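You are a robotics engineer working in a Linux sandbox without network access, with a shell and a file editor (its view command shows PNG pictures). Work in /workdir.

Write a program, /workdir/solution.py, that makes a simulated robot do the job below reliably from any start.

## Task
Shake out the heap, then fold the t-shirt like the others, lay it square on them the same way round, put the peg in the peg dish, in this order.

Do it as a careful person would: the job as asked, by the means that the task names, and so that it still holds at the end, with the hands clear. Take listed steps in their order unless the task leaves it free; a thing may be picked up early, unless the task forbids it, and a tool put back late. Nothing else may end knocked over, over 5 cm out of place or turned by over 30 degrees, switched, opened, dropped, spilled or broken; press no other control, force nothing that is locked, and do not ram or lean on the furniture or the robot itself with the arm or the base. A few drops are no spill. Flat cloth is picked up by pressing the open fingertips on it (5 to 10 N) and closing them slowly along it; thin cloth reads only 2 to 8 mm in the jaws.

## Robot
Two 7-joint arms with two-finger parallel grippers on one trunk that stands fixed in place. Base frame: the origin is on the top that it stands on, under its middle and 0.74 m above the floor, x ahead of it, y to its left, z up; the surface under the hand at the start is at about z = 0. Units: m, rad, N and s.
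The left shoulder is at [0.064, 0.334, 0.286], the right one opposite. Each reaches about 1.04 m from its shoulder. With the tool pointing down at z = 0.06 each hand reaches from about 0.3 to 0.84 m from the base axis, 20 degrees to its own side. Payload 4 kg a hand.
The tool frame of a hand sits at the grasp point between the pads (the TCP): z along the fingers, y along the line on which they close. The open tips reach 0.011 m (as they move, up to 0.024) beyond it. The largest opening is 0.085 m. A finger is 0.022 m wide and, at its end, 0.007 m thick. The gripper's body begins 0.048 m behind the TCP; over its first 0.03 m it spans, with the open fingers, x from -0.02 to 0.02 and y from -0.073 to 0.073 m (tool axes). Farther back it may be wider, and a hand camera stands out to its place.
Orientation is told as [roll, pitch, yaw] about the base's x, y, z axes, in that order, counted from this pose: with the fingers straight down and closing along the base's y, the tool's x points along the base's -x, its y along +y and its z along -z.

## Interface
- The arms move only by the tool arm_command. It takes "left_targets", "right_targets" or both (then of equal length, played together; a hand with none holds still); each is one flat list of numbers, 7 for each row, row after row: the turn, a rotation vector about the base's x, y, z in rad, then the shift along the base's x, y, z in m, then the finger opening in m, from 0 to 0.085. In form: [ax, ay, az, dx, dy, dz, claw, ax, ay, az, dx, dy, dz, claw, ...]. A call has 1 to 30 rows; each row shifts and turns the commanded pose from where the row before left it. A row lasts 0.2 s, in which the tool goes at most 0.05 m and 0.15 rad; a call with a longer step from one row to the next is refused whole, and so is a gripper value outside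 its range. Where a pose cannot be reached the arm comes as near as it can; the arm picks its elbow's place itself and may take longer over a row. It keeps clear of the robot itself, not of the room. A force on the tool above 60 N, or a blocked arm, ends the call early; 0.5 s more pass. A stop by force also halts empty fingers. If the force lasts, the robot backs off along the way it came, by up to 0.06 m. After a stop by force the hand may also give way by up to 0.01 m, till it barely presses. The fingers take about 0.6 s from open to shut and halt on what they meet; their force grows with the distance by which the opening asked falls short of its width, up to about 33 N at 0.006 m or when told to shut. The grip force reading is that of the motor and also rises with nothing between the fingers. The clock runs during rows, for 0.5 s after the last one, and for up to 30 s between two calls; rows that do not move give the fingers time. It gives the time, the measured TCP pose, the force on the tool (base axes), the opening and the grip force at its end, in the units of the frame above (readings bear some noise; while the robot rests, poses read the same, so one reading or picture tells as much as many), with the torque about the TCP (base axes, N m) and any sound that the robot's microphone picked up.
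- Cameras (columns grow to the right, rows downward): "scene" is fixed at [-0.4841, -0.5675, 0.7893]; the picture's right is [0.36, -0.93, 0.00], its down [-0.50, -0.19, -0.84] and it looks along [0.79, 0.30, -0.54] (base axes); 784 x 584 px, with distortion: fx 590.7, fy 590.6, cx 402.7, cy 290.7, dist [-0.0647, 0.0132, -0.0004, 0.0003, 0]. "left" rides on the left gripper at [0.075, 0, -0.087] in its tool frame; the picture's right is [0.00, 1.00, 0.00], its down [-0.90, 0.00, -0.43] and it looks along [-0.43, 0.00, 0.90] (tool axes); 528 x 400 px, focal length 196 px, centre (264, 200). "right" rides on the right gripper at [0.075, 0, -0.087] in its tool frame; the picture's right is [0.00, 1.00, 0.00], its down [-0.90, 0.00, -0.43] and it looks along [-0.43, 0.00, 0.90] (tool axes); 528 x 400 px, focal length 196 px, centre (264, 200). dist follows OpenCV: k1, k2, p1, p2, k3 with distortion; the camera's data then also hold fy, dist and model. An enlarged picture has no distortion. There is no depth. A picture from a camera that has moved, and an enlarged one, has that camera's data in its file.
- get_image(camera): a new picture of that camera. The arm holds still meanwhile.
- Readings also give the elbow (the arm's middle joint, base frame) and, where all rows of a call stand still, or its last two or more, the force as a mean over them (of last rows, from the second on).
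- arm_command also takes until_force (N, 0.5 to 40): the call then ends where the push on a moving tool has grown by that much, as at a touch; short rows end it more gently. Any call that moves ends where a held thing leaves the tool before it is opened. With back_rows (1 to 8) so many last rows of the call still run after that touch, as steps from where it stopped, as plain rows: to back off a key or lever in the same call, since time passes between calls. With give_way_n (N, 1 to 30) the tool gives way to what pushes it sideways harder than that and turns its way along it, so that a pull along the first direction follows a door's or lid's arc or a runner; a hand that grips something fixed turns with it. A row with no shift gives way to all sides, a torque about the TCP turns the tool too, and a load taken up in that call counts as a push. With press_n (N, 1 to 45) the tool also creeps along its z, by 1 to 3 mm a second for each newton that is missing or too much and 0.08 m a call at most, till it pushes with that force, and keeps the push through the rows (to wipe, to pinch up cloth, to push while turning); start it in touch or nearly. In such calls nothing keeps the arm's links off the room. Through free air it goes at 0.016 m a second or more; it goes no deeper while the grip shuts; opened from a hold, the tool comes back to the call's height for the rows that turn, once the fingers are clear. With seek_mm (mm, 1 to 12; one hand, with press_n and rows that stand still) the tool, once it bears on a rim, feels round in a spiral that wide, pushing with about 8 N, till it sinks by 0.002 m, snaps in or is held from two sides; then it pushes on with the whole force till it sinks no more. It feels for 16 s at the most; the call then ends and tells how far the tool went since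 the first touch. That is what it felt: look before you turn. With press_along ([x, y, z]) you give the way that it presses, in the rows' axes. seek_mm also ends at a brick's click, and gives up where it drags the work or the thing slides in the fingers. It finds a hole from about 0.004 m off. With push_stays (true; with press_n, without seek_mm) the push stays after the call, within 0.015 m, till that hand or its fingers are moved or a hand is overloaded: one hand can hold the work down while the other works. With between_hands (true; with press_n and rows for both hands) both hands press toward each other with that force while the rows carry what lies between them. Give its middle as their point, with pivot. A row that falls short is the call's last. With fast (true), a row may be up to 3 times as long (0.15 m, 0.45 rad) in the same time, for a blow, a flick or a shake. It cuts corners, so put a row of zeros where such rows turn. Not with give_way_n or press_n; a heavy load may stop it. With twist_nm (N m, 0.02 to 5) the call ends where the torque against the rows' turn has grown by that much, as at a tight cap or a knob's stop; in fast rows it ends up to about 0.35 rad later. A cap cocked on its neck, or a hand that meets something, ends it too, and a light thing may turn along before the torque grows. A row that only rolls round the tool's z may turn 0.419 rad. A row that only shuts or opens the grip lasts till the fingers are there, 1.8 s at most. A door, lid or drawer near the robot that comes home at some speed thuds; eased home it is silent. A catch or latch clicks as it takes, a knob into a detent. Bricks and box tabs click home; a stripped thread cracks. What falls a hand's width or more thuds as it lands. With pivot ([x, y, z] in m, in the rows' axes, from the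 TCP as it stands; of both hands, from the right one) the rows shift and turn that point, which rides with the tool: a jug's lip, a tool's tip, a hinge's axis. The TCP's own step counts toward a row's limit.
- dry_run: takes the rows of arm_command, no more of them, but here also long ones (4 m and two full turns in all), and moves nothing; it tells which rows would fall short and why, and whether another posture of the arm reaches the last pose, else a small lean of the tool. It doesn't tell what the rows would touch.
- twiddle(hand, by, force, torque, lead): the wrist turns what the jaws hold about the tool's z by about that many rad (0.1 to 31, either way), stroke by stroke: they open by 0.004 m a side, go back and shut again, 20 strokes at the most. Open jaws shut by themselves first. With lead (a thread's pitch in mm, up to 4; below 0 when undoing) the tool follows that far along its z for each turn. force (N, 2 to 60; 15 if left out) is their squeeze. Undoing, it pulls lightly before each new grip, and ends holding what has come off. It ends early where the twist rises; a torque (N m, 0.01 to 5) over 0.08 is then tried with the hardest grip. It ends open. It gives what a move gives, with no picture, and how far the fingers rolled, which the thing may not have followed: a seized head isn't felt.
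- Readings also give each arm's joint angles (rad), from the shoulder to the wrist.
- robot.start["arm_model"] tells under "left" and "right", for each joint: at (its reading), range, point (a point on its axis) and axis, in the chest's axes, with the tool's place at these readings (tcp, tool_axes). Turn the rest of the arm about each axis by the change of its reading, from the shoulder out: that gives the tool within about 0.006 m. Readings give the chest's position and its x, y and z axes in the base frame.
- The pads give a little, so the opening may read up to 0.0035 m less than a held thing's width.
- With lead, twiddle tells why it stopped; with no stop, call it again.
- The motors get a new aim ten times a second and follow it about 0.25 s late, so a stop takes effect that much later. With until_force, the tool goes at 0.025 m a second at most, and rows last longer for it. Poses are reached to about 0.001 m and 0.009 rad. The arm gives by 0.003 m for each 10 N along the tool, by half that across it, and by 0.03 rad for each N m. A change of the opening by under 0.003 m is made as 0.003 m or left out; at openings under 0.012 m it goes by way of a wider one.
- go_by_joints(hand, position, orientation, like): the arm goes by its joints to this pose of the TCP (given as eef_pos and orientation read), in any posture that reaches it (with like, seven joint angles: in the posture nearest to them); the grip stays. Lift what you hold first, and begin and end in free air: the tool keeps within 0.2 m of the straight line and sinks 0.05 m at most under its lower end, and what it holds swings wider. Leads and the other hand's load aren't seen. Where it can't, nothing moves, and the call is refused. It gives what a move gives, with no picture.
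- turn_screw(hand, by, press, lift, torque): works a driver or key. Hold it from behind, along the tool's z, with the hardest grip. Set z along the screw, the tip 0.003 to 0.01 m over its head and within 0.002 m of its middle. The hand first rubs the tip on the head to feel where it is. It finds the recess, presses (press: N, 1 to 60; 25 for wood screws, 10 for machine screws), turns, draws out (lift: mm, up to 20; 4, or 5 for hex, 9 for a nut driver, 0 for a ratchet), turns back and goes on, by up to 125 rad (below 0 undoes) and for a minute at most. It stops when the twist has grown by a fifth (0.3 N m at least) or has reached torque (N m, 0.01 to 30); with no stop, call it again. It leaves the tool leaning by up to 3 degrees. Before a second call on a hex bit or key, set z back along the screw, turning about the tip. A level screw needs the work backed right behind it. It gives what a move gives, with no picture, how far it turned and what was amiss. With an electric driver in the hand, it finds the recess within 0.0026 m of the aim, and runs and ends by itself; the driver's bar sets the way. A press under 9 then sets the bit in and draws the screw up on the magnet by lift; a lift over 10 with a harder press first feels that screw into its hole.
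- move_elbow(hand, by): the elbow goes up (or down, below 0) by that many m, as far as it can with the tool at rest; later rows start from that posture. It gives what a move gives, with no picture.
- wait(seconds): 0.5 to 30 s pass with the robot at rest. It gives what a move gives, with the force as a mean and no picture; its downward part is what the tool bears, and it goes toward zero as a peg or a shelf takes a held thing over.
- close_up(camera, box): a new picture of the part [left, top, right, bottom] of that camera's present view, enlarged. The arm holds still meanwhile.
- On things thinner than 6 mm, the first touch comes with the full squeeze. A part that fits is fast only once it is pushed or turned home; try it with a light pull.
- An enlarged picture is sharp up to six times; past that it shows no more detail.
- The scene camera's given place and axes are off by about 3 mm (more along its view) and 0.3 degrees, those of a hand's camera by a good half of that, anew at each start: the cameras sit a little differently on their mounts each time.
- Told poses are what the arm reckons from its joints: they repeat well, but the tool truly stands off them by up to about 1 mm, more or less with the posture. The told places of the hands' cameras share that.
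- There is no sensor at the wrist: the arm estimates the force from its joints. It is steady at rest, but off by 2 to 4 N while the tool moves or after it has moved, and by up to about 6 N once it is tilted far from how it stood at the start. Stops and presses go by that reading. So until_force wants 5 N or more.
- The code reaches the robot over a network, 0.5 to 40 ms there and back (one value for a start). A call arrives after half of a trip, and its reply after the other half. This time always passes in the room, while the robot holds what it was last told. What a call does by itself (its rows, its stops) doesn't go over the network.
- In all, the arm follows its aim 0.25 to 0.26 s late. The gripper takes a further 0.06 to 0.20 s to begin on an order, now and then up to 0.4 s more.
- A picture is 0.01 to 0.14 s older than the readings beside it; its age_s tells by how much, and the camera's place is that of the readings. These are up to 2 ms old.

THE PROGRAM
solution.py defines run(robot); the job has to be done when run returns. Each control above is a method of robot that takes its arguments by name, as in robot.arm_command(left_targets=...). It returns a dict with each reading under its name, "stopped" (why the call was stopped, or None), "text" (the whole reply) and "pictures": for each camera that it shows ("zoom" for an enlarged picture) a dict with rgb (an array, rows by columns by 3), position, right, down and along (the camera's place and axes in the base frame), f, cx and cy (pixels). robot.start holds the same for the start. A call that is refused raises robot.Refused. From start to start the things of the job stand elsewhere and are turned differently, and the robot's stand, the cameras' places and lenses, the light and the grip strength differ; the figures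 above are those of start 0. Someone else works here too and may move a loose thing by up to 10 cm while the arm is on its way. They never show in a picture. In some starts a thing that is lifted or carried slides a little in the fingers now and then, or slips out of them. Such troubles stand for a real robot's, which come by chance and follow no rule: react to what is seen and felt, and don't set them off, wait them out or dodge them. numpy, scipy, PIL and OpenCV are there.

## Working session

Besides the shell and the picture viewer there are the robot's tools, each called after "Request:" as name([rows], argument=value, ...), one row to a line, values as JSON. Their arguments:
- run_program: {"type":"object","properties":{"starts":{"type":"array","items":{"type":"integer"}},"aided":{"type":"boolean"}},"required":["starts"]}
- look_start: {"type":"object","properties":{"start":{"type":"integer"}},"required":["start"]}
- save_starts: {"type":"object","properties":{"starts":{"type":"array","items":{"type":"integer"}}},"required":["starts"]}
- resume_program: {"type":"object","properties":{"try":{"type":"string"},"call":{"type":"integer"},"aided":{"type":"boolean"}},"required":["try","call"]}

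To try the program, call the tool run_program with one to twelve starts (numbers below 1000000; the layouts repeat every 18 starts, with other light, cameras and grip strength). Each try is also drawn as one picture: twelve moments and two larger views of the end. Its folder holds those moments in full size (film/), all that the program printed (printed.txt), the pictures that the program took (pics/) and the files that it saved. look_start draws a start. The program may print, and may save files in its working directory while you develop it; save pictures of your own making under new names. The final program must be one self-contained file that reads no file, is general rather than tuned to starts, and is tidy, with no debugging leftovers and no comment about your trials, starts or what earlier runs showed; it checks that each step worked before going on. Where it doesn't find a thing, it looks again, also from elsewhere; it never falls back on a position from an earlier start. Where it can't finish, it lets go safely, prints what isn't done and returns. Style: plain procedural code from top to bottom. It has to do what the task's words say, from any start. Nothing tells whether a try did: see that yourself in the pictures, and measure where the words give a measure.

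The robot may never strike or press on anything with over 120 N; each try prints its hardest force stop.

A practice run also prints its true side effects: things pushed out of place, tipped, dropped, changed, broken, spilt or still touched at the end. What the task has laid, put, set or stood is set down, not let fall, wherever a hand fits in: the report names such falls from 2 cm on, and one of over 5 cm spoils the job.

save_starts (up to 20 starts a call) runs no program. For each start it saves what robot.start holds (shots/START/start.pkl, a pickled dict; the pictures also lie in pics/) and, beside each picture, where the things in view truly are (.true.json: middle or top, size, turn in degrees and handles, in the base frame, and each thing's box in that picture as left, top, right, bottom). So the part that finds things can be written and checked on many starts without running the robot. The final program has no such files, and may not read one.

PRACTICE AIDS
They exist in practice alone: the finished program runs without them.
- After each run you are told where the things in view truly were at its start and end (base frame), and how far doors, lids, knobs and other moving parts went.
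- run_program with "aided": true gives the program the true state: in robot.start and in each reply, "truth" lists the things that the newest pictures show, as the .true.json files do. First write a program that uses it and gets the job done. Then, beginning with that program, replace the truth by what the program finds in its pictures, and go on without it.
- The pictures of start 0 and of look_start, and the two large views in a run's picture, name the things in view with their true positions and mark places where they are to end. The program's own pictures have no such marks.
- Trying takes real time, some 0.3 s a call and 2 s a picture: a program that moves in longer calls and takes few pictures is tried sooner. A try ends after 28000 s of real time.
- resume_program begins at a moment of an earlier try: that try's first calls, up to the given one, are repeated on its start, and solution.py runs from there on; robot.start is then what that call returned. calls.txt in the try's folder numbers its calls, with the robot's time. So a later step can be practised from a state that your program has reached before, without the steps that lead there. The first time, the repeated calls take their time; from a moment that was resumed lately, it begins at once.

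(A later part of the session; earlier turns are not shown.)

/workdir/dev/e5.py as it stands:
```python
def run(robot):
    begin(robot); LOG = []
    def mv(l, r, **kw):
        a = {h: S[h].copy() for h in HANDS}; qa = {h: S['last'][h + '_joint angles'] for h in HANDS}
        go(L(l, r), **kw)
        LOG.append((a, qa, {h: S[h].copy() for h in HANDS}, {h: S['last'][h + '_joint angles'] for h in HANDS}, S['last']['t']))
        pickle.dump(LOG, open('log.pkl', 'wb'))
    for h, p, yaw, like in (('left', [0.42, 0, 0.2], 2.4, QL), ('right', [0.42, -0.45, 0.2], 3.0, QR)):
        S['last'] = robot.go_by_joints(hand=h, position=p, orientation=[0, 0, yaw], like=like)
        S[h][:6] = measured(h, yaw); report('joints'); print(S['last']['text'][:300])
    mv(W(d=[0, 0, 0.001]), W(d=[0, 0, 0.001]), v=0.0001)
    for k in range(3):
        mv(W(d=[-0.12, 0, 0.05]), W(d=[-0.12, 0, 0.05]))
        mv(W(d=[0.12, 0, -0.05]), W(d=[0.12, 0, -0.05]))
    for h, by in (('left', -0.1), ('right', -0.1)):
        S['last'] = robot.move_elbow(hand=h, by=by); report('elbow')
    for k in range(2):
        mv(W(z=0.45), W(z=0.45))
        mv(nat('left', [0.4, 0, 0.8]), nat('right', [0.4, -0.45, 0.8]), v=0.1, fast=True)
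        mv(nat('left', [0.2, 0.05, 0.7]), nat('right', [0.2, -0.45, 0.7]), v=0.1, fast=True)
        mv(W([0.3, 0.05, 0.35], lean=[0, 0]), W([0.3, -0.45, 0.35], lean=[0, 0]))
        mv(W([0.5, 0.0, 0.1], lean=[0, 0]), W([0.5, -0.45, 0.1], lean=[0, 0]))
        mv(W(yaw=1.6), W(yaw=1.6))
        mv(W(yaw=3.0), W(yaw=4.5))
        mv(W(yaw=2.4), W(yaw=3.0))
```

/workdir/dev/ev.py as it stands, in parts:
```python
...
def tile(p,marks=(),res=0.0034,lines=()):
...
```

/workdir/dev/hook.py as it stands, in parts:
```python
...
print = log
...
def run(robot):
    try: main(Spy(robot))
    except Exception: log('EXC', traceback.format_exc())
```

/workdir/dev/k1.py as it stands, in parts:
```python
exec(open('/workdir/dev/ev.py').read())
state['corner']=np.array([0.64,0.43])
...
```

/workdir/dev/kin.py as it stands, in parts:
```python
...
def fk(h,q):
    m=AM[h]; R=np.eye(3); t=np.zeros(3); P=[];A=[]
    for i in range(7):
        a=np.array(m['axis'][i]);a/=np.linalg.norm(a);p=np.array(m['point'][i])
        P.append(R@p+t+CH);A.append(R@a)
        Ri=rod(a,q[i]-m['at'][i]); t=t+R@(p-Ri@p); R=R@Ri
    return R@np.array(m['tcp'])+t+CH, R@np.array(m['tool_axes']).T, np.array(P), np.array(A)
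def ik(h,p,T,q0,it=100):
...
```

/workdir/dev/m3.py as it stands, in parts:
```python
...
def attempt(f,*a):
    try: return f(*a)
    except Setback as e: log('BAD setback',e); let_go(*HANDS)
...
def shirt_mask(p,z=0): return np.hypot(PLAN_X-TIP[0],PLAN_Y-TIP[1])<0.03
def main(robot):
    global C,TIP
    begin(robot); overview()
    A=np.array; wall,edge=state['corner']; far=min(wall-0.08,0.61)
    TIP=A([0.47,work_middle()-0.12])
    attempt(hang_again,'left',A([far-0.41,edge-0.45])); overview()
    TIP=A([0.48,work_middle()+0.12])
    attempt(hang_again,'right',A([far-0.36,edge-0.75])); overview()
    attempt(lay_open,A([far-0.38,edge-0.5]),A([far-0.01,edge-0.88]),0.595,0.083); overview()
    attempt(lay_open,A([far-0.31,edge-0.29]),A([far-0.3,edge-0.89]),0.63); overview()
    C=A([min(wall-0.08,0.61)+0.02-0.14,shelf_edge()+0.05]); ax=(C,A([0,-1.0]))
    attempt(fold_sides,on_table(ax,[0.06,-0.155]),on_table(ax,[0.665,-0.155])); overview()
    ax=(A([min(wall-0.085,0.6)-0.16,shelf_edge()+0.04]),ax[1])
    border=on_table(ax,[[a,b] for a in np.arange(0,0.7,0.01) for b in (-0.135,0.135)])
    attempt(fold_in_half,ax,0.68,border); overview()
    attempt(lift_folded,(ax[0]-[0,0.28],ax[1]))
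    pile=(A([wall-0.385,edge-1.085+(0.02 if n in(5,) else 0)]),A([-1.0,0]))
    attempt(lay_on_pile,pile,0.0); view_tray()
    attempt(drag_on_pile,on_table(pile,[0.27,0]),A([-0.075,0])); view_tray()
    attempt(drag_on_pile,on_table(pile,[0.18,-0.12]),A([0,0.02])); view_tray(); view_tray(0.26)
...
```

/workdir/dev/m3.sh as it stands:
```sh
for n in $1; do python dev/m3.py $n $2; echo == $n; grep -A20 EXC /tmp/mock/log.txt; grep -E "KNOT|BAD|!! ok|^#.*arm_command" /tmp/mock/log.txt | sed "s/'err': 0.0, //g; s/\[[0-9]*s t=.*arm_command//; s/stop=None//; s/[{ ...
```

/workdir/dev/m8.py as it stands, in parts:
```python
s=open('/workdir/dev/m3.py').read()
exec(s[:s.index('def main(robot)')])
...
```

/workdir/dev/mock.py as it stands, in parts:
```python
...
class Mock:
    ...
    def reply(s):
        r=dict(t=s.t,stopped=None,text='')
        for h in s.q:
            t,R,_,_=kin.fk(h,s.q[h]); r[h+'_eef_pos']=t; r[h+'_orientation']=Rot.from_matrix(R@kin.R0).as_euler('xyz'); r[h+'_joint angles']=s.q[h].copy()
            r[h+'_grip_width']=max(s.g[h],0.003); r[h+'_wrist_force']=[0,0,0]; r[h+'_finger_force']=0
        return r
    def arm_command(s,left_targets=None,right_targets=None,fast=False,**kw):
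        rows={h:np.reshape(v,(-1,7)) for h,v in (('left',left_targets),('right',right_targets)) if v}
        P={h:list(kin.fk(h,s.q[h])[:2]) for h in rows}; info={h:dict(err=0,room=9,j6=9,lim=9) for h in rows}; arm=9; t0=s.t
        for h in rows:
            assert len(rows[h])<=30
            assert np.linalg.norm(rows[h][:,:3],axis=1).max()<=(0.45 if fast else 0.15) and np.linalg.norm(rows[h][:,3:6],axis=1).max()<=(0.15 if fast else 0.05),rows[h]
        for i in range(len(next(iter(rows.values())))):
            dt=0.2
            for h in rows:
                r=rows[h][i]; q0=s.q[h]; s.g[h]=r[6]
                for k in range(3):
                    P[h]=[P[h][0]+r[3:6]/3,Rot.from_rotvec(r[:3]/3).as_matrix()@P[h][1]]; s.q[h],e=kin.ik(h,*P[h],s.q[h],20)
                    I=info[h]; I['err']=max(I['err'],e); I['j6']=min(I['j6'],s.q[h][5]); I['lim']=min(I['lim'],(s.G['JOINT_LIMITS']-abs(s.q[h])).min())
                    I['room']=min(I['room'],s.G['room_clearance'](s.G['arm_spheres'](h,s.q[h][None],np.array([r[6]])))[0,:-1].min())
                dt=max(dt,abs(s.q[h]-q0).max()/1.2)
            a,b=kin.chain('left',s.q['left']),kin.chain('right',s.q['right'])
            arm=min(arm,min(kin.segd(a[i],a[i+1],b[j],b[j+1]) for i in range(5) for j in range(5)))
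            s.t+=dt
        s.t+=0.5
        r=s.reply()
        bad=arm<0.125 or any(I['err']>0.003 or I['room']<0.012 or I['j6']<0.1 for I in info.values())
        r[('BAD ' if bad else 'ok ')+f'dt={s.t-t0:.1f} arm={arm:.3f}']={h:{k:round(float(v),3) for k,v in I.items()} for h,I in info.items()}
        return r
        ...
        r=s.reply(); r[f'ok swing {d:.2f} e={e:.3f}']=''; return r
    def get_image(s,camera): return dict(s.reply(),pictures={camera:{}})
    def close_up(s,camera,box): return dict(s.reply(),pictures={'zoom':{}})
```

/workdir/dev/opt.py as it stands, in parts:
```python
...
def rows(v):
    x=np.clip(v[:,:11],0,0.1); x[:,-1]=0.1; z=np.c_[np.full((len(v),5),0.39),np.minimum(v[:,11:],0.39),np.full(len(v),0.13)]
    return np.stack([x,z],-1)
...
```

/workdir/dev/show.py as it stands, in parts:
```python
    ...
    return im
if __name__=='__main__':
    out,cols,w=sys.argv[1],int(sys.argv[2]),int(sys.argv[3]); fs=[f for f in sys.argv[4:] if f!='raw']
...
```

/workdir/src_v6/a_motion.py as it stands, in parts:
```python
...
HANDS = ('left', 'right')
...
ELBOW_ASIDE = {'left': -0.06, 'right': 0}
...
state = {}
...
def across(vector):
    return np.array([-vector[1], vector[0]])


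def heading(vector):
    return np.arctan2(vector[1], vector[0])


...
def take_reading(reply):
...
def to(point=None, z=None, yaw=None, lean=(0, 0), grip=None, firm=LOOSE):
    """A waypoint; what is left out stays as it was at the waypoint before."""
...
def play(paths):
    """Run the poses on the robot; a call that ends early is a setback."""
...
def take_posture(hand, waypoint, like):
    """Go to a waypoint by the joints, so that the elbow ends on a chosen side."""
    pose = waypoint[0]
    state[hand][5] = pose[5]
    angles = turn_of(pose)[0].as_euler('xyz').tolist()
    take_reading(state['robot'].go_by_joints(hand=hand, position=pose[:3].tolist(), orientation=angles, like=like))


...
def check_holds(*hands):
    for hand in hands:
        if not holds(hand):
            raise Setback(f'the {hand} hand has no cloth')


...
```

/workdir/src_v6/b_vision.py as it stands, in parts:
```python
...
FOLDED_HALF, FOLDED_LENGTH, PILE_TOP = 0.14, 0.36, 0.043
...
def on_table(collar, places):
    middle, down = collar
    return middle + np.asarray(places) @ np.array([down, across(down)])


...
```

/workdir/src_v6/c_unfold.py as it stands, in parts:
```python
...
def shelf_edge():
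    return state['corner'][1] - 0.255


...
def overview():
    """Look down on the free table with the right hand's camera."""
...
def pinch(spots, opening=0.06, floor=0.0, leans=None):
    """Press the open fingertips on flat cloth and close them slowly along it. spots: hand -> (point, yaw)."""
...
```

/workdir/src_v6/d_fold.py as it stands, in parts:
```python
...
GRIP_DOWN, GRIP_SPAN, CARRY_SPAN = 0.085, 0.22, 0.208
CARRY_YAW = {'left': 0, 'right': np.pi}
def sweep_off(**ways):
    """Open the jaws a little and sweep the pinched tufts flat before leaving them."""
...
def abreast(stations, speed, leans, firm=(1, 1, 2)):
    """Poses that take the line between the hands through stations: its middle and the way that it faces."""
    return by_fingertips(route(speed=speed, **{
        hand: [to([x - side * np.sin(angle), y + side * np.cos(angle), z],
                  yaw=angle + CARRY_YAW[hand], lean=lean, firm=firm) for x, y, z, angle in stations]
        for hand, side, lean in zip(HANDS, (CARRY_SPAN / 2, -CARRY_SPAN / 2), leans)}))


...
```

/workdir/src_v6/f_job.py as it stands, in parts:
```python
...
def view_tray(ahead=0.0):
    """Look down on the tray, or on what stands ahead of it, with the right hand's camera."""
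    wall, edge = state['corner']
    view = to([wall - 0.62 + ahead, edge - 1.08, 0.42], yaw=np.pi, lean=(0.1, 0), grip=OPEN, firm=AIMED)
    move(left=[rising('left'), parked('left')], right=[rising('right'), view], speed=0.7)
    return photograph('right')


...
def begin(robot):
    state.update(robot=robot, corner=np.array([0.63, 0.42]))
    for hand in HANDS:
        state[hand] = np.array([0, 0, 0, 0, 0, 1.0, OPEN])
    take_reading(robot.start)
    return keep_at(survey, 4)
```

View /workdir/v/a.png

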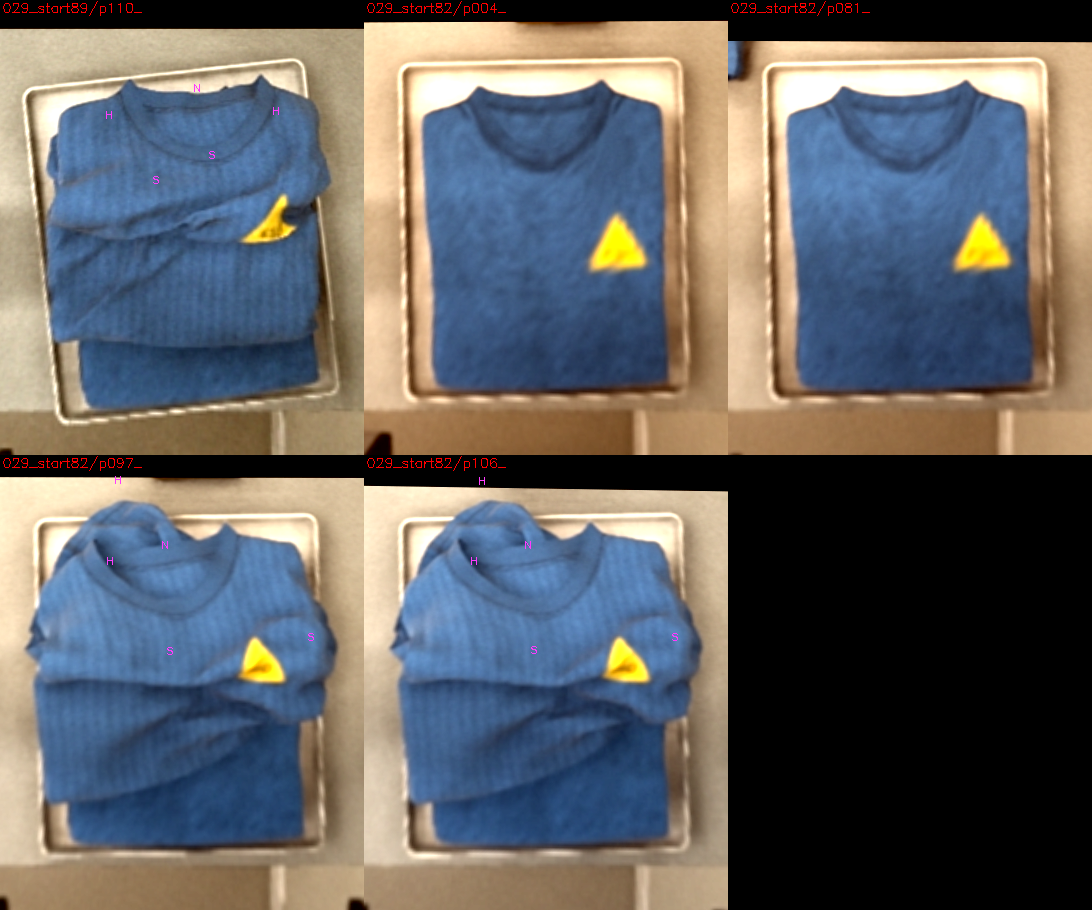

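```bash
cd /workdir; cat > dev/chain.py <<'E'
import numpy as np
N=14; L=0.275; l=L/N; FLOOR=0.053
def sim(rows,damp,bend,tau=0.09,settle=0.9,trace=False):
    """rows: (B,R,2) fingertip x,z per 0.2 s row, first is the start"""
    B,R,_=rows.shape; dt=0.004; T=int((0.2*(R-1)+settle)/dt)
    p=np.repeat(rows[:,:1],N+1,1).astype(float); p[...,1]-=l*np.arange(N+1); p[...,1]=np.maximum(p[...,1],FLOOR); v=np.zeros_like(p)
    a=rows[:,0].copy(); b=a.copy(); tr=[]
    for k in range(T):
        u=min(k*dt/0.2,R-1-1e-9); i=int(u); ref=rows[:,i]+(u-i)*(rows[:,i+1]-rows[:,i])
        a+=dt/tau*(ref-a); b+=dt/tau*(a-b)
        v[...,1]-=9.81*dt; v*=1-damp[:,None,None]*dt
        c=p[:,:-2]-2*p[:,1:-1]+p[:,2:]; cv=v[:,:-2]-2*v[:,1:-1]+v[:,2:]; f=(bend[:,None,None]*c+3*cv)*dt
        v[:,:-2]-=f; v[:,2:]-=f; v[:,1:-1]+=2*f
        q=p+v*dt; q[:,0]=b; pen=np.zeros((B,N+1))
        for it in range(12):
            for s in (0,1):
                d=q[:,s+1::2]-q[:,s:-1:2]; n=np.linalg.norm(d,axis=-1,keepdims=True); d*=0.5*(1-l/n)
                q[:,s:-1:2]+=d; q[:,s+1::2]-=d; q[:,0]=b
            e=np.maximum(FLOOR-q[...,1],0); q[...,1]+=e; pen+=e
        dx=q[...,0]-p[...,0]; q[...,0]-=np.sign(dx)*np.minimum(np.abs(dx),0.8*pen)
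        v=(q-p)/dt; p=q
        if trace and k%25==0: tr.append(p.copy())
    return (p,tr) if trace else p
if __name__=='__main__':
    r=0.105; rows=np.array([(r,.36),(r+.08,.36),(r+.16,.36),(r+.16,.36),(r+.08,.36),(r,.36),(r,.31),(r+.02,.2),(r+.045,.14),(r+.045,.14),(r+.045,.14),(r+.045,.14),(r+.05,.1),(r+.05,.065)])
    for tau in (0.06,0.09,0.12):
        D,Bn=[g.ravel() for g in np.meshgrid([0.5,1.5,3,5],[300,3000])]
        p=sim(np.repeat(rows[None],8,0),D,Bn,tau); print(tau,(r-p[:,-1,0]).round(3))
E
time python dev/chain.py
```

```text
0.06 [ 0.135  0.14   0.048 -0.019  0.137  0.14   0.046 -0.022]
0.09 [ 0.136  0.122  0.023 -0.031  0.13   0.117  0.024 -0.041]
0.12 [ 0.118  0.084  0.003 -0.042  0.117  0.095 -0.003 -0.044]
real	0m1.096s
user	0m1.181s
sys	0m0.004s
```

```bash
cd /workdir; cat > dev/opt.py <<'E'
import sys; sys.path.insert(0,'/workdir/dev'); from chain import *
np.set_printoptions(precision=3,suppress=True,linewidth=200)
rng=np.random.default_rng(0); step=float(sys.argv[1]); X0=float(sys.argv[2])
xmin=lambda z: np.interp(z,[0.065,0.14,0.2,0.33],[0.145,0.135,0.125,X0])
def build(m):
    rows=[np.tile([0.2,0.37],(len(m),1))]; rows[0][:,0]=np.clip(m[:,0,0],X0,0.38)
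    for k in range(1,m.shape[1]):
        g=m[:,k].copy(); g[:,1]=np.clip(g[:,1],0.07,0.42); g[:,0]=np.clip(g[:,0],xmin(g[:,1]),0.38)
        d=g-rows[-1]; n=np.linalg.norm(d,axis=1,keepdims=True); rows.append(rows[-1]+d*np.minimum(1,step/(n+1e-9)))
    last=rows[-1]
    for s in (0,0,0.5,1): rows.append(last+s*(np.array([0.155,0.065])-last))
    return np.stack(rows,1)
conds=[(0.5,0.07),(1.5,0.07),(0.7,0.11),(1.5,0.11)]
def cost(m):
    rows=build(m); c=[]
    for tau in (0.07,0.11):
        p=sim(np.concatenate([rows,rows]),np.repeat([0.5,1.5],len(m)),np.full(2*len(m),1000.),tau,0.4)
        c+=list((p[:,-1,0]+0.12+0.5*np.abs(p[...,0]-(0.155-l*np.arange(N+1))).mean(1)).reshape(2,-1))
    return np.array(c),rows
mean=np.array([(.105,.37),(.2,.37),(.3,.37),(.3,.37),(.2,.37),(.105,.36),(.105,.3),(.125,.2),(.14,.12)]); sd=np.full_like(mean,0.04)
for it in range(22):
    m=mean+sd*rng.standard_normal((100,)+mean.shape); m[0]=mean; c,rows=cost(m); s=c.mean(0)+0.5*c.max(0); b=np.argsort(s)[:15]
    e=rows[b,:len(mean)]; mean=e.mean(0); sd=0.6*sd+0.4*(e.std(0)+0.006)
c,rows=cost(mean[None]); print(step,X0,c.ravel()); print(rows[0,:len(mean)].T)
E
(python dev/opt.py 0.1 0.105 & python dev/opt.py 0.13 0.105; wait; python dev/opt.py 0.1 0.06 & python dev/opt.py 0.08 0.105; wait)
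```

```text
0.13 0.105 [0.077 0.078 0.105 0.12 ]
[[0.248 0.142 0.208 0.323 0.328 0.216 0.11  0.132 0.139]
 [0.37  0.351 0.389 0.356 0.402 0.361 0.384 0.269 0.14 ]]
0.1 0.105 [0.173 0.145 0.182 0.189]
[[0.253 0.189 0.155 0.239 0.305 0.217 0.125 0.152 0.128]
 [0.37  0.362 0.394 0.385 0.388 0.404 0.39  0.31  0.217]]
0.1 0.06 [0.159 0.127 0.167 0.155]
[[0.141 0.106 0.11  0.195 0.248 0.171 0.081 0.124 0.122]
 [0.37  0.386 0.388 0.381 0.381 0.395 0.38  0.307 0.212]]
0.08 0.105 [0.217 0.212 0.212 0.225]
[[0.197 0.159 0.137 0.194 0.246 0.184 0.12  0.123 0.12 ]
 [0.37  0.365 0.366 0.366 0.376 0.386 0.382 0.326 0.25 ]]
```

```bash
cd /workdir; cat dev/kin.py | head -40; python - <<'E'
s=open('/workdir/dev/mock.py').read()
if 'move_elbow' not in s:
    s=s.replace("    def get_image","""    def move_elbow(s,hand,by):
        t,R,_,_=kin.fk(hand,s.q[hand]); E=lambda q:s.G['arm_frames'](hand,q[None])[0][0,3]; z=E(s.q[hand])[2]+by; q0=s.q[hand].copy()
        for i in range(300):
            P,A,tcp,_=s.G['arm_frames'](hand,s.q[hand][None]); J=np.c_[np.cross(A[0],tcp-P[0]),A[0]].T; n=np.linalg.svd(J)[2][-1]*0.02
            if (E(s.q[hand]+n)[2]-E(s.q[hand]-n)[2])*by<0: n=-n
            q=kin.ik(hand,t,R,s.q[hand]+n,10)[0]
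            if (E(q)[2]-z)*by>0 or (abs(q)>s.G['JOINT_LIMITS']-0.02).any(): break
            s.q[hand]=q
        r=s.reply(); r[f'ok elbow {E(q0).round(2)} -> {E(s.q[hand]).round(2)} {s.q[hand].round(2)}']=''; return r
    def get_image""")
    s=s.replace("            s.t+=dt\n","            s.t+=dt; post=min(post,(np.linalg.norm(s.G['arm_spheres']('left',s.q['left'][None],np.array([s.g['left']]))[0,4:,None]-s.G['POSTS'],axis=-1)-s.G['ARM_RADII'][4:,None]).min())\n").replace("arm=9;","arm=post=9;").replace("bad=arm<0.125","bad=post<0.08 or arm<0.125").replace("arm={arm:.3f}","arm={arm:.3f} post={post:.3f}")
    open('/workdir/dev/mock.py','w').write(s)
s=open('/workdir/dev/m3.py').read()
i=s.index("def main(robot)")
open('/workdir/dev/m4.py','w').write(s[:i]+'''exec(open('/workdir/dev/new.py').read())
def main(robot):
    begin(robot); overview(); A=np.array; wall,edge=state['corner']
    ax=(A([min(wall-0.085,0.6)-0.16,shelf_edge()-0.26]),A([0,-1.0]))
    attempt(lift_folded,ax)
    pile=(A([wall-0.40,edge-1.085+{5:0.02,17:0.02}.get(n,0)]),A([-np.cos(TURN),-np.sin(TURN)]))
    attempt(lay_on_pile,pile,0.0); view_tray()
TURN={17:0.134,5:0.1,6:-0.05}.get(n,0)
run(Mock(n,globals()))
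''')
open('/workdir/dev/m4.sh','w').write(open('/workdir/dev/m3.sh').read().replace('m3.py','m4.py').replace('cut -c1-170','grep -v -E "begin|overview" | cut -c1-190'))
E
cat > dev/new.py <<'E'
def lay_on_pile(pile, front):
    facing = heading(-pile[1])
    rear = min(pile[0][0] + 0.02, 0.3)
    def stations(places):
        return [(*on_table(pile, [down, 0]), z, facing) for down, z in places]
    leans = [(-0.3, -0.9), (0, -0.1)]
    play(abreast([(0.36, pile[0][1] + 0.14, 0.38, 0)] + stations([(pile[0][0] - 0.2, 0.38)]), 0.3, leans))
    take_reading(state['robot'].move_elbow(hand='right', by=-0.2))
    check_holds(*HANDS)
    places = [(rear, 0.38), (rear - 0.01, 0.31), (rear - 0.07, 0.22), (front + GRIP_DOWN + 0.05, 0.15), (front + GRIP_DOWN, PILE_TOP + 0.042)]
    play(abreast(stations(places), [0.4, 0.4, 0.4, 0.3, 0.15], [(-0.3, -0.7), (0, 0)], (0.5, 0.5, 2)))
    sweep_off(left=-across(pile[1]), right=across(pile[1]))
E
bash dev/m4.sh "0 1 17" "lay_on"
```

```text
import pickle, numpy as np
from scipy.spatial.transform import Rotation as Rot
np.set_printoptions(precision=3, suppress=True, linewidth=200)
st=pickle.load(open('/workdir/shots/0/start.pkl','rb')); AM=st['arm_model']; CH=np.array([0,0,0.286])
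R0=np.diag([-1.,1,-1])
def rod(a,t):
    K=np.array([[0,-a[2],a[1]],[a[2],0,-a[0]],[-a[1],a[0],0]]); return np.eye(3)+np.sin(t)*K+(1-np.cos(t))*K@K
def fk(h,q):
    m=AM[h]; R=np.eye(3); t=np.zeros(3); P=[];A=[]
    for i in range(7):
        a=np.array(m['axis'][i]);a/=np.linalg.norm(a);p=np.array(m['point'][i])
        P.append(R@p+t+CH);A.append(R@a)
        Ri=rod(a,q[i]-m['at'][i]); t=t+R@(p-Ri@p); R=R@Ri
    return R@np.array(m['tcp'])+t+CH, R@np.array(m['tool_axes']).T, np.array(P), np.array(A)
def ik(h,p,T,q0,it=100):
    q=np.array(q0,float); lo,hi=np.array(AM[h]['range']).T
    for k in range(it):
        t,R,P,A=fk(h,q); e=np.r_[p-t,0.3*Rot.from_matrix(T@R.T).as_rotvec()]
        if np.linalg.norm(e)<5e-4: break
        J=np.r_[np.cross(A,t-P).T,0.3*A.T]
        free=np.ones(7)
        for _ in range(3):
            Jf=J*free; dq=Jf.T@np.linalg.solve(Jf@Jf.T+1e-4*np.eye(6),e)
            bad=((q<=lo+1e-6)&(dq<0))|((q>=hi-1e-6)&(dq>0))
            if not bad.any(): break
            free[bad]=0
        q=np.clip(q+dq*min(1,0.3/np.abs(dq).max()),lo,hi)
    return q,np.linalg.norm(e)
if __name__=='__main__':
    for h in AM:
        print(fk(h,np.zeros(7)))
    print(fk('right',[-1.326, -0.358, -1.066, 1.157, -0.377, 2.053, -3.061]))
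def chain(h,q):
    t,R,P,A=fk(h,q); return np.array([P[0]*[1,1,0],P[1],P[3],P[5],t-0.13*R[:,2],t])
def segd(a,b,c,d):
    s=np.linspace(0,1,25)[:,None]; X=a+(b-a)*s; e=d-c; u=np.clip((X-c)@e/(e@e),0,1)[:,None]; return np.linalg.norm(X-c-u*e,axis=1).min()
SH={'left':np.array([0.06,0.33,0.286]),'right':np.array([0.06,-0.33,0.286])}
def elbow(h,w,psi):
    v=w-SH[h]; d=np.linalg.norm(v); v=v/d; a=(d*d+0.4208**2-0.3143**2)/(2*d); r=np.sqrt(max(0.4208**2-a*a,1e-6))
    side=np.cross([0,0,1],v); side/=np.linalg.norm(side); up=np.cross(v,side)
== 0
#6 attempt>lift_folded>pinch rows=12 !! ok dt=3.1 arm=0.158 post=0.209 left room 0.086, j6 0.544, lim 0.285, right room 0.085, j6 0.787, lim 0.328
#7 attempt>lift_folded>pinch rows=8 !! ok dt=2.1 arm=0.208 post=0.209 left room 0.086, j6 0.544, lim 0.924, right room 0.085, j6 0.787, lim 0.961
#8 attempt>lift_folded rows=10 !! ok dt=2.5 arm=0.192 post=0.175 left room 0.107, j6 0.572, lim 0.878, right room 0.105, j6 0.81, lim 0.644
KNOT r [ 0.36 -0.62 0.38 0.09 -0.13 3.16] [-0.65 0.14 0.12 1.48 0.01 1.37 0.78]
KNOT r [ 0.2 -0.76 0.38 0.05 -0.41 3.13] [-0.9 0.06 0.31 1.65 0.09 1.04 1.16]
KNOT l [ 0.36 -0.41 0.38 -0.16 -0.77 0.03] [ 0.91 0.85 -0.27 0.62 -0.34 1.09 2.15]
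KNOT l [ 0.2 -0.55 0.38 -0.41 -1.01 0.05] [ 1.12 1.04 -0.39 0.48 -0.47 0.85 2.08]
#9 attempt>lay_on_pile rows=8 !! ok dt=2.1 arm=0.205 post=0.189 left room 0.11, j6 0.769, lim 0.859, right room 0.162, j6 1.03, lim 0.647 !! ok elbow [ 0.07 -0.34 0.71] -> [ 0.4 -0.44 0.51] 
BAD meet -0.013556378599956856 (np.int64(8), np.int64(11), np.int64(0)) attempt>lay_on_pile>abreast>route
KNOT r [ 0.04 -0.76 0.38 -1.37 -1.07 3.1 ] [-0.39 2.15 2.61 2.31 -1.4 0.96 2.45]
KNOT r [ 0.05 -0.76 0.31 -1.28 -0.64 3.17] [-0.36 2.05 2.52 2.08 -1.11 1.24 2.42]
KNOT r [ 0.11 -0.76 0.22 0.3 -0.61 3.03] [-0.65 0.99 2.01 2.36 -1.52 1.7 2.99]
KNOT r [ 0.2 -0.76 0.15 0.48 -0.12 3.14] [-0.71 1.12 1.65 2.02 -1.44 1.83 2.7 ]
KNOT r [ 0.25 -0.76 0.08 0.39 0.18 3.16] [-0.7 1.28 1.51 1.75 -1.42 1.88 2.42]
KNOT l [ 0.04 -0.55 0.38 0.04 -0.8 -0.17] [ 1.65 1.02 0.13 0.29 -0.04 1.03 1.69]
KNOT l [ 0.05 -0.55 0.31 0.09 -0.89 0.54] [ 1.72 0.94 0.27 0.77 -0.13 0.57 1.02]
KNOT l [ 0.11 -0.55 0.22 -0.29 -1.43 -0.41] [ 1.12 1.17 -0.55 1.28 0.57 -0.57 1.85]
KNOT l [ 0.2 -0.55 0.15 -0.4 -1.23 -0.01] [ 0.79 1.53 -1.28 1.07 1.67 0.03 1. ]
KNOT l [ 0.25 -0.55 0.08 0.01 -0.98 -0.01] [ 0.94 1.41 -1.01 0.93 1.61 0.31 0.98]
#11 attempt>lay_on_pile rows=20 !! BAD dt=5.1 arm=0.011 post=0.019 left room 0.069, j6 -0.694, lim 0.841, right room 0.011, j6 0.878, lim 0.008
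KNOT r [ 0.24 -0.78 0.09 0.39 0.19 3.16] [-0.76 1.2 1.4 1.65 -1.36 1.79 2.36]
KNOT r [ 0.24 -0.81 0.1 0.4 0.18 3.16] [-0.81 1.2 1.39 1.53 -1.37 1.81 2.29]
KNOT r [ 0.24 -0.81 0.13 0.41 0.19 3.16] [-0.82 1.15 1.41 1.5 -1.34 1.86 2.26]
KNOT l [ 0.25 -0.52 0.08 0.03 -0.86 -0.01] [ 1.02 1.26 -0.71 1. 1.17 0.28 1.13]
KNOT l [ 0.25 -0.49 0.09 -0.01 -0.84 -0.01] [ 0.94 1.21 -0.76 1.11 1.15 0.28 1.16]
KNOT l [ 0.25 -0.49 0.12 0.03 -0.86 -0.01] [ 0.97 1.13 -0.7 1.15 1.17 0.27 1.08]
#12 attempt>lay_on_pile>sweep_off rows=6 !! BAD dt=1.7 arm=0.157 post=0.114 left room 0.081, j6 -0.004, lim 0.929, right room 0.035, j6 1.779, lim 0.18
#13 view_tray rows=13 !! BAD dt=3.1 arm=0.136 post=0.079 left room 0.049, j6 0.274, lim 0.505, right room 0.04, j6 1.765, lim 0.111
== 1
#7 attempt>lift_folded>pinch rows=12 !! ok dt=3.2 arm=0.157 post=0.232 left room 0.085, j6 0.408, lim 0.433, right room 0.085, j6 0.909, lim 0.275
#8 attempt>lift_folded>pinch rows=8 !! ok dt=2.1 arm=0.200 post=0.253 left room 0.085, j6 0.408, lim 0.646, right room 0.085, j6 0.909, lim 1.12
#9 attempt>lift_folded rows=10 !! ok dt=2.5 arm=0.205 post=0.229 left room 0.106, j6 0.436, lim 0.645, right room 0.105, j6 0.925, lim 0.629
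KNOT r [ 0.36 -0.51 0.38 0.03 -0.05 3.16] [-0.34 0.06 0.2 1.57 0.02 1.47 0.56]
KNOT r [ 0.2 -0.65 0.38 -0.06 -0.16 3.13] [-0.6 0.01 0.45 1.63 0.13 1.39 1.02]
KNOT l [ 0.36 -0.31 0.38 -0.17 -0.69 0.03] [ 0.73 0.64 -0.37 0.99 -0.33 1.06 2.22]
KNOT l [ 0.2 -0.45 0.38 -0.51 -0.81 0.01] [ 0.95 0.86 -0.48 0.77 -0.46 1.01 2.1 ]
#10 attempt>lay_on_pile rows=8 !! ok dt=2.1 arm=0.181 post=0.181 left room 0.149, j6 0.974, lim 0.789, right room 0.142, j6 1.396, lim 0.571 !! ok elbow [ 0.06 -0.33 0.71] -> [-0.08 -0.62 0.
KNOT r [ 0.04 -0.65 0.38 0.58 -0.44 3.08] [ 0.51 -1.44 0.29 1.95 0.99 1.91 0.22]
KNOT r [ 0.05 -0.65 0.31 0.44 -0.44 3.11] [ 0.54 -1.48 0.38 2.14 1.05 1.91 0.18]
KNOT r [ 0.11 -0.65 0.22 0.35 -0.12 3.14] [ 0.75 -1.53 0.69 2.13 1.08 1.9 0.08]
KNOT r [ 0.2 -0.65 0.15 0.37 0.1 3.16] [ 0.99 -1.66 0.92 2.07 1.2 1.81 0. ]
KNOT r [ 0.25 -0.65 0.08 0.5 0.29 3.14] [ 1.03 -1.89 1.02 1.96 1.28 1.75 0.12]
KNOT l [ 0.04 -0.45 0.38 -0.62 -0.58 -0.01] [ 1.22 0.9 -0.4 0.6 -0.41 1.19 1.82]
KNOT l [ 0.05 -0.45 0.31 -0.64 -0.44 -0.03] [ 1.24 1.05 -0.38 0.44 -0.38 1.34 1.81]
KNOT l [ 0.11 -0.45 0.22 -0.78 -0.45 0.06] [ 1.11 1.23 -0.45 0.43 -0.47 1.34 1.93]
KNOT l [ 0.2 -0.45 0.15 -0.47 -0.46 0. ] [ 1.09 1.23 -0.32 0.47 -0.32 1.22 2.05]
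KNOT l [ 0.25 -0.45 0.08 -0.36 -0.45 0. ] [ 1.08 1.32 -0.27 0.43 -0.28 1.16 2.1 ]
#12 attempt>lay_on_pile rows=11 !! BAD dt=2.8 arm=0.089 post=0.063 left room 0.123, j6 0.982, lim 0.721, right room 0.037, j6 1.783, lim 0.058
KNOT r [ 0.24 -0.67 0.08 0.51 0.27 3.15] [ 1.02 -1.92 0.99 1.97 1.31 1.78 0.13]
KNOT r [ 0.24 -0.7 0.1 0.53 0.17 3.14] [ 1.02 -1.89 0.96 1.96 1.37 1.76 0.17]
KNOT r [ 0.24 -0.7 0.13 0.64 0.17 3.15] [ 0.99 -1.9 0.88 1.95 1.3 1.73 0.19]
KNOT l [ 0.26 -0.43 0.08 -0.37 -0.45 0. ] [ 1.04 1.24 -0.28 0.62 -0.3 1.06 2.16]
KNOT l [ 0.26 -0.4 0.1 -0.39 -0.42 0. ] [ 0.99 1.17 -0.29 0.74 -0.31 1.07 2.18]
KNOT l [ 0.26 -0.4 0.13 -0.37 -0.43 0. ] [ 1. 1.11 -0.28 0.75 -0.3 1.08 2.15]
#13 attempt>lay_on_pile>sweep_off rows=6 !! ok dt=1.7 arm=0.211 post=0.139 left room 0.119, j6 1.064, lim 0.875, right room 0.032, j6 1.734, lim 0.258
#14 view_tray rows=9 !! ok dt=2.3 arm=0.190 post=0.128 left room 0.168, j6 1.068, lim 0.138, right room 0.031, j6 1.682, lim 0.04
== 17
#7 attempt>lift_folded>pinch rows=12 !! ok dt=3.0 arm=0.163 post=0.128 left room 0.088, j6 0.593, lim 0.267, right room 0.064, j6 0.713, lim 0.324
#8 attempt>lift_folded>pinch rows=8 !! ok dt=2.1 arm=0.220 post=0.130 left room 0.09, j6 0.593, lim 0.816, right room 0.071, j6 0.713, lim 0.799
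#9 attempt>lift_folded rows=10 !! ok dt=2.5 arm=0.191 post=0.082 left room 0.11, j6 0.619, lim 0.82, right room 0.063, j6 0.741, lim 0.675
KNOT r [ 0.36 -0.6 0.38 0.1 -0.12 3.16] [-0.73 0.12 -0.01 1.51 0.02 1.36 0.74]
KNOT r [ 0.21 -0.75 0.38 0.06 -0.42 3.26] [-0.96 0.03 0.18 1.68 0.13 1.02 1.21]
KNOT l [ 0.36 -0.4 0.38 -0.19 -0.75 0.03] [ 1.04 0.81 0.23 0.67 -0.8 1.21 2.3 ]
KNOT l [ 0.19 -0.54 0.38 -0.58 -1. 0.22] [ 1.17 1.03 0.03 0.52 -1.09 1.01 2.09]
#10 attempt>lay_on_pile rows=8 !! ok dt=2.1 arm=0.202 post=0.158 left room 0.059, j6 0.992, lim 0.701, right room 0.072, j6 1.016, lim 0.675 !! ok elbow [ 0.06 -0.33 0.71] -> [-0.09 -0.65 0.
KNOT r [-0. -0.78 0.38 0.59 -0.68 3.22] [ 0.58 -1.59 0.33 1.86 1.38 1.88 0.7 ]
KNOT r [ 0.01 -0.78 0.31 0.47 -0.63 3.26] [ 0.6 -1.66 0.43 2. 1.45 1.91 0.69]
KNOT r [ 0.07 -0.77 0.22 0.52 -0.43 3.27] [ 0.69 -1.79 0.57 2.06 1.46 1.9 0.61]
KNOT r [ 0.12 -0.76 0.15 0.53 -0.22 3.28] [ 0.8 -1.89 0.71 2.02 1.49 1.9 0.56]
KNOT r [ 0.17 -0.75 0.08 0.59 0.03 3.28] [ 0.9 -2.01 0.82 1.87 1.49 1.89 0.59]
KNOT l [-0.03 -0.57 0.38 -0.62 -0.92 0.13] [ 1.51 1.02 0.14 0.5 -1.01 0.86 1.9 ]
KNOT l [-0.02 -0.57 0.31 -0.56 -0.82 0.13] [ 1.52 1.09 0.18 0.48 -0.96 0.9 1.87]
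KNOT l [ 0.04 -0.56 0.22 -0.58 -0.75 0.17] [ 1.41 1.21 0.13 0.48 -1. 0.96 1.96]
KNOT l [ 0.09 -0.55 0.15 -0.53 -0.72 0.18] [ 1.35 1.29 0.13 0.47 -1. 0.95 2.05]
KNOT l [ 0.14 -0.55 0.08 -0.34 -0.67 0.14] [ 1.36 1.33 0.23 0.49 -0.91 0.88 2.08]
#12 attempt>lay_on_pile rows=11 !! ok dt=2.7 arm=0.125 post=0.084 left room 0.076, j6 0.81, lim 0.792, right room 0.066, j6 1.919, lim 0.061
KNOT r [ 0.16 -0.76 0.08 0.64 0.01 3.27] [ 0.89 -2.06 0.75 1.88 1.51 1.91 0.64]
KNOT r [ 0.16 -0.79 0.1 0.65 0.01 3.27] [ 0.93 -2.01 0.74 1.76 1.51 1.9 0.69]
KNOT r [ 0.16 -0.79 0.13 0.72 0.04 3.28] [ 0.93 -1.98 0.69 1.72 1.43 1.89 0.68]
KNOT l [ 0.15 -0.52 0.08 -0.35 -0.67 0.14] [ 1.35 1.24 0.18 0.7 -0.96 0.8 2.22]
KNOT l [ 0.14 -0.49 0.1 -0.4 -0.64 0.14] [ 1.33 1.17 0.15 0.83 -0.98 0.83 2.28]
KNOT l [ 0.14 -0.49 0.13 -0.41 -0.66 0.14] [ 1.32 1.12 0.14 0.85 -0.98 0.85 2.27]
#13 attempt>lay_on_pile>sweep_off rows=6 !! ok dt=1.7 arm=0.154 post=0.085 left room 0.099, j6 0.804, lim 0.771, right room 0.058, j6 1.892, lim 0.108
#14 view_tray rows=13 !! BAD dt=3.4 arm=0.094 post=0.078 left room 0.076, j6 0.849, lim 0.153, right room 0.009, j6 1.647, lim 0.001
```

```bash
cd /workdir; cat > dev/new.py <<'E'
def lift_folded(axis):
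    facing = heading(-axis[1])
    spots = {hand: (on_table(axis, [GRIP_DOWN, side * GRIP_SPAN / 2]), facing + CARRY_YAW[hand])
             for hand, side in zip(HANDS, (-1, 1))}
    take_posture('right', to(spots['right'][0], z=0.25, yaw=spots['right'][1]), LIKE)
    pinch(spots, 0.055, 0.002, leans={'left': (0.06, -0.3), 'right': (0, 0)})
    x, y = on_table(axis, [GRIP_DOWN, 0])
    stations = [(x, y - 0.04, 0.16, facing), (x - 0.01, y - 0.12, 0.3, 1.2), (0.42, y - 0.2, 0.38, 0.6)]
    play(abreast(stations, 0.3, [(0.3, -0.2), (0.1, 0)]))
    check_holds(*HANDS)
def lay_on_pile(pile, front):
    facing = heading(-pile[1])
    rear = pile[0][0] - np.interp(pile[0][1], [-0.65, -0.57], [0.0, 0.1])
    rear = min(rear, 0.26)
    def stations(places):
        return [(*on_table(pile, [down, 0]), z, facing) for down, z in places]
    leans = [(-0.3, -0.9), (0, -0.1)]
    play(abreast([(0.36, pile[0][1] + 0.14, 0.38, 0)] + stations([(rear - 0.18, 0.38), (rear, 0.38)]), 0.3, leans))
    check_holds(*HANDS)
    places = [(rear - 0.16, 0.38), (rear - 0.16, 0.38), (rear, 0.38), (rear - 0.01, 0.31), (rear - 0.06, 0.22), (rear - 0.1, 0.15)]
    play(abreast(stations(places), [0.4, 1, 0.4, 1, 1, 1], [state[hand][3:5] for hand in HANDS], (0.5, 1, 2)))
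    play(abreast(stations([(front + GRIP_DOWN, PILE_TOP + 0.042)]), 0.15, [(0.07, -0.45), (0, 0)]))
    sweep_off(left=-across(pile[1]), right=across(pile[1]))
import os
LIKE=eval(os.environ['LIKE']); ELBOW_ASIDE['right']=float(os.environ.get('ASIDE',0))
E
LIKE="[-0.6,1.1,-1.5,1.5,1.1,1.3,0.2]" ASIDE=-0.2 bash dev/m4.sh "0 1 17" "lay_on_pile|lift_folded>abr" | grep -v -E "^KNOT l|sweep"
```

```text
== 0
#7 attempt>lift_folded>pinch rows=9 !! ok dt=2.6 arm=0.220 post=0.206 left room 0.086, j6 0.544, lim 0.321, right room 0.075, j6 1.353, lim 0.382
#8 attempt>lift_folded>pinch rows=8 !! ok dt=2.1 arm=0.220 post=0.206 left room 0.086, j6 0.544, lim 0.921, right room 0.075, j6 1.353, lim 0.68
KNOT r [ 0.54 -0.21 0.16 0.08 -0.01 4.71] [-0.44 1.06 -1.48 1.62 1.14 1.44 0.43]
KNOT r [ 0.53 -0.33 0.3 0.1 -0.01 4.34] [-0.77 0.84 -1.65 1.52 0.92 1.6 0.39]
KNOT r [ 0.48 -0.46 0.38 0.08 -0.02 3.75] [-1.11 0.7 -1.69 1.38 0.77 1.73 0.19]
#9 attempt>lift_folded rows=10 !! ok dt=2.5 arm=0.206 post=0.172 left room 0.107, j6 0.572, lim 0.878, right room 0.095, j6 1.368, lim 0.285
KNOT r [ 0.36 -0.62 0.38 0.01 -0.08 3.16] [-1.55 0.68 -1.68 1.38 0.77 1.77 0.05]
KNOT r [ 0.26 -0.76 0.38 0.08 -0.15 3.14] [-1.89 0.79 -1.76 1.33 0.93 1.75 0.38]
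KNOT r [ 0.08 -0.76 0.38 0.22 -0.16 3.14] [-2.46 0.94 -2.06 1.49 0.9 1.74 0.64]
#10 attempt>lay_on_pile rows=10 !! ok dt=2.5 arm=0.180 post=0.149 left room 0.113, j6 0.699, lim 0.788, right room 0.121, j6 1.739, lim 0.261
KNOT r [ 0.24 -0.76 0.38 0.27 -0.17 3.15] [-2.11 0.89 -1.94 1.44 0.94 1.63 0.43]
KNOT r [ 0.24 -0.76 0.38 0.27 -0.18 3.15] [-2.11 0.89 -1.94 1.44 0.95 1.62 0.43]
KNOT r [ 0.08 -0.76 0.38 0.19 -0.2 3.13] [-2.45 0.95 -2.07 1.48 0.96 1.75 0.65]
KNOT r [ 0.09 -0.76 0.31 0.21 -0.13 3.14] [-2.42 1.05 -1.99 1.6 0.99 1.67 0.6 ]
KNOT r [ 0.14 -0.76 0.22 0.22 -0.03 3.14] [-2.29 1.17 -1.84 1.69 1.06 1.56 0.5 ]
KNOT r [ 0.18 -0.76 0.15 0.23 0.05 3.14] [-2.18 1.28 -1.72 1.69 1.12 1.5 0.44]
#11 attempt>lay_on_pile rows=9 !! ok dt=2.3 arm=0.173 post=0.111 left room 0.084, j6 0.752, lim 0.514, right room 0.096, j6 1.478, lim 0.283
KNOT r [ 0.25 -0.76 0.08 0.06 0.06 3.15] [-1.88 1.29 -1.53 1.65 1.22 1.46 0.26]
#12 attempt>lay_on_pile rows=4 !! ok dt=1.3 arm=0.225 post=0.137 left room 0.108, j6 0.625, lim 0.532, right room 0.095, j6 1.455, lim 0.566
KNOT r [ 0.25 -0.77 0.09 0.05 0.07 3.15] [-1.87 1.29 -1.52 1.61 1.21 1.48 0.29]
KNOT r [ 0.25 -0.8 0.1 0.06 0.05 3.15] [-1.86 1.28 -1.53 1.51 1.21 1.51 0.37]
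KNOT r [ 0.25 -0.8 0.13 0.06 0.06 3.15] [-1.85 1.24 -1.56 1.47 1.16 1.56 0.39]
#14 view_tray rows=8 !! ok dt=2.1 arm=0.179 post=0.105 left room 0.131, j6 0.594, lim 0.146, right room 0.058, j6 1.559, lim 0.103
== 1
#8 attempt>lift_folded>pinch rows=9 !! ok dt=2.6 arm=0.220 post=0.242 left room 0.085, j6 0.406, lim 0.481, right room 0.075, j6 1.372, lim 0.356
#9 attempt>lift_folded>pinch rows=8 !! ok dt=2.1 arm=0.220 post=0.250 left room 0.085, j6 0.406, lim 0.643, right room 0.075, j6 1.372, lim 0.66
KNOT r [ 0.54 -0.1 0.16 0.08 -0. 4.71] [-0.17 1.07 -1.41 1.49 1.14 1.45 0.31]
KNOT r [ 0.53 -0.22 0.3 0.1 0. 4.34] [-0.51 0.82 -1.58 1.48 0.91 1.59 0.2 ]
KNOT r [ 0.48 -0.35 0.38 0.06 -0.03 3.75] [-0.88 0.64 -1.65 1.42 0.71 1.71 -0.04]
#10 attempt>lift_folded rows=10 !! ok dt=2.5 arm=0.206 post=0.227 left room 0.106, j6 0.434, lim 0.642, right room 0.095, j6 1.386, lim 0.297
KNOT r [ 0.36 -0.51 0.38 -0.05 -0.07 3.16] [-1.45 0.58 -1.72 1.51 0.63 1.77 -0.19]
KNOT r [ 0.28 -0.65 0.38 0.02 -0.11 3.14] [-1.84 0.71 -1.87 1.51 0.81 1.78 0.1 ]
KNOT r [ 0.1 -0.65 0.38 -0.01 -0.11 3.12] [-2.38 0.83 -2.21 1.7 0.81 1.91 0.28]
#11 attempt>lay_on_pile rows=10 !! BAD dt=2.5 arm=0.118 post=0.106 left room 0.156, j6 0.688, lim 0.768, right room 0.117, j6 1.743, lim 0.093
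KNOT r [ 0.26 -0.65 0.38 0.07 -0.18 3.15] [-1.98 0.76 -2. 1.59 0.88 1.76 0.12]
KNOT r [ 0.26 -0.65 0.38 0.08 -0.18 3.15] [-1.99 0.76 -2.01 1.6 0.89 1.75 0.12]
KNOT r [ 0.1 -0.65 0.38 -0.03 -0.21 3.13] [-2.39 0.85 -2.25 1.74 0.9 1.9 0.27]
KNOT r [ 0.11 -0.65 0.31 -0.03 -0.11 3.14] [-2.32 0.94 -2.11 1.85 0.91 1.82 0.22]
KNOT r [ 0.16 -0.65 0.22 -0.01 -0.01 3.14] [-2.15 1.06 -1.91 1.93 0.99 1.67 0.1 ]
KNOT r [ 0.2 -0.65 0.15 -0.01 0.07 3.14] [-2. 1.18 -1.74 1.93 1.08 1.59 0.03]
#12 attempt>lay_on_pile rows=8 !! BAD dt=2.1 arm=0.122 post=0.078 left room 0.173, j6 0.696, lim 0.824, right room 0.085, j6 1.555, lim 0.133
KNOT r [ 0.25 -0.65 0.08 -0.01 0.07 3.15] [-1.83 1.26 -1.58 1.94 1.2 1.46 -0.08]
#13 attempt>lay_on_pile rows=3 !! ok dt=1.1 arm=0.198 post=0.101 left room 0.133, j6 0.842, lim 0.979, right room 0.049, j6 1.457, lim 0.497
KNOT r [ 0.26 -0.67 0.09 -0.01 0.08 3.15] [-1.83 1.25 -1.57 1.91 1.19 1.48 -0.05]
KNOT r [ 0.26 -0.7 0.1 -0.01 0.07 3.14] [-1.84 1.24 -1.58 1.82 1.19 1.51 0.03]
KNOT r [ 0.26 -0.7 0.13 -0.02 0.07 3.15] [-1.83 1.19 -1.62 1.78 1.12 1.57 0.06]
#15 view_tray rows=8 !! ok dt=2.1 arm=0.189 post=0.084 left room 0.171, j6 0.823, lim 0.137, right room 0.042, j6 1.554, lim 0.088
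== 17
#8 attempt>lift_folded>pinch rows=9 !! ok dt=2.6 arm=0.220 post=0.126 left room 0.09, j6 0.598, lim 0.324, right room 0.043, j6 1.317, lim 0.428
#9 attempt>lift_folded>pinch rows=8 !! ok dt=2.1 arm=0.220 post=0.129 left room 0.09, j6 0.598, lim 0.817, right room 0.068, j6 1.317, lim 0.716
KNOT r [ 0.5 -0.22 0.16 0.07 -0.01 4.71] [-0.48 1.02 -1.51 1.77 1.11 1.4 0.33]
KNOT r [ 0.48 -0.33 0.3 0.08 -0.02 4.34] [-0.85 0.8 -1.71 1.64 0.87 1.59 0.34]
KNOT r [ 0.48 -0.46 0.38 0.11 -0.02 3.75] [-1.14 0.7 -1.71 1.41 0.78 1.7 0.18]
#10 attempt>lift_folded rows=10 !! ok dt=2.5 arm=0.206 post=0.082 left room 0.11, j6 0.624, lim 0.821, right room 0.043, j6 1.331, lim 0.311
KNOT r [ 0.36 -0.6 0.38 0. -0.07 3.16] [-1.54 0.67 -1.69 1.4 0.75 1.78 0.01]
KNOT r [ 0.21 -0.75 0.38 0.11 -0.16 3.26] [-2.07 0.84 -1.93 1.45 0.95 1.76 0.49]
KNOT r [ 0.03 -0.77 0.38 0.35 -0.42 3.25] [-2.66 1.13 -2.3 1.71 1.08 1.61 0.75]
#11 attempt>lay_on_pile rows=11 !! ok dt=2.7 arm=0.169 post=0.126 left room 0.065, j6 0.908, lim 0.707, right room 0.051, j6 1.66, lim 0.252
KNOT r [ 0.19 -0.75 0.38 0.38 -0.38 3.29] [-2.36 1.02 -2.21 1.73 1.1 1.52 0.47]
KNOT r [ 0.19 -0.75 0.38 0.38 -0.39 3.29] [-2.37 1.02 -2.21 1.75 1.11 1.51 0.47]
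KNOT r [ 0.03 -0.77 0.38 0.32 -0.51 3.26] [-2.66 1.16 -2.33 1.75 1.18 1.6 0.75]
KNOT r [ 0.04 -0.77 0.31 0.34 -0.44 3.27] [-2.64 1.26 -2.24 1.85 1.22 1.56 0.71]
KNOT r [ 0.09 -0.77 0.22 0.35 -0.32 3.28] [-2.53 1.36 -2.07 1.96 1.29 1.49 0.59]
KNOT r [ 0.13 -0.76 0.15 0.37 -0.21 3.28] [-2.43 1.45 -1.94 1.98 1.36 1.44 0.53]
#12 attempt>lay_on_pile rows=9 !! ok dt=2.3 arm=0.145 post=0.093 left room 0.047, j6 0.923, lim 0.533, right room 0.133, j6 1.43, lim 0.358
KNOT r [ 0.17 -0.75 0.08 0.11 -0.01 3.28] [-2.12 1.41 -1.71 1.83 1.36 1.55 0.4 ]
#13 attempt>lay_on_pile rows=3 !! ok dt=1.1 arm=0.153 post=0.103 left room 0.069, j6 0.704, lim 0.505, right room 0.125, j6 1.442, lim 0.495
KNOT r [ 0.17 -0.76 0.09 0.1 0. 3.28] [-2.11 1.4 -1.7 1.81 1.35 1.56 0.43]
KNOT r [ 0.17 -0.79 0.1 0.11 -0.01 3.28] [-2.08 1.39 -1.71 1.7 1.34 1.58 0.49]
KNOT r [ 0.17 -0.79 0.13 0.11 -0. 3.28] [-2.08 1.34 -1.75 1.66 1.28 1.62 0.51]
#15 view_tray rows=8 !! BAD dt=2.2 arm=0.103 post=0.076 left room 0.071, j6 0.759, lim 0.157, right room 0.077, j6 1.566, lim 0.05
```

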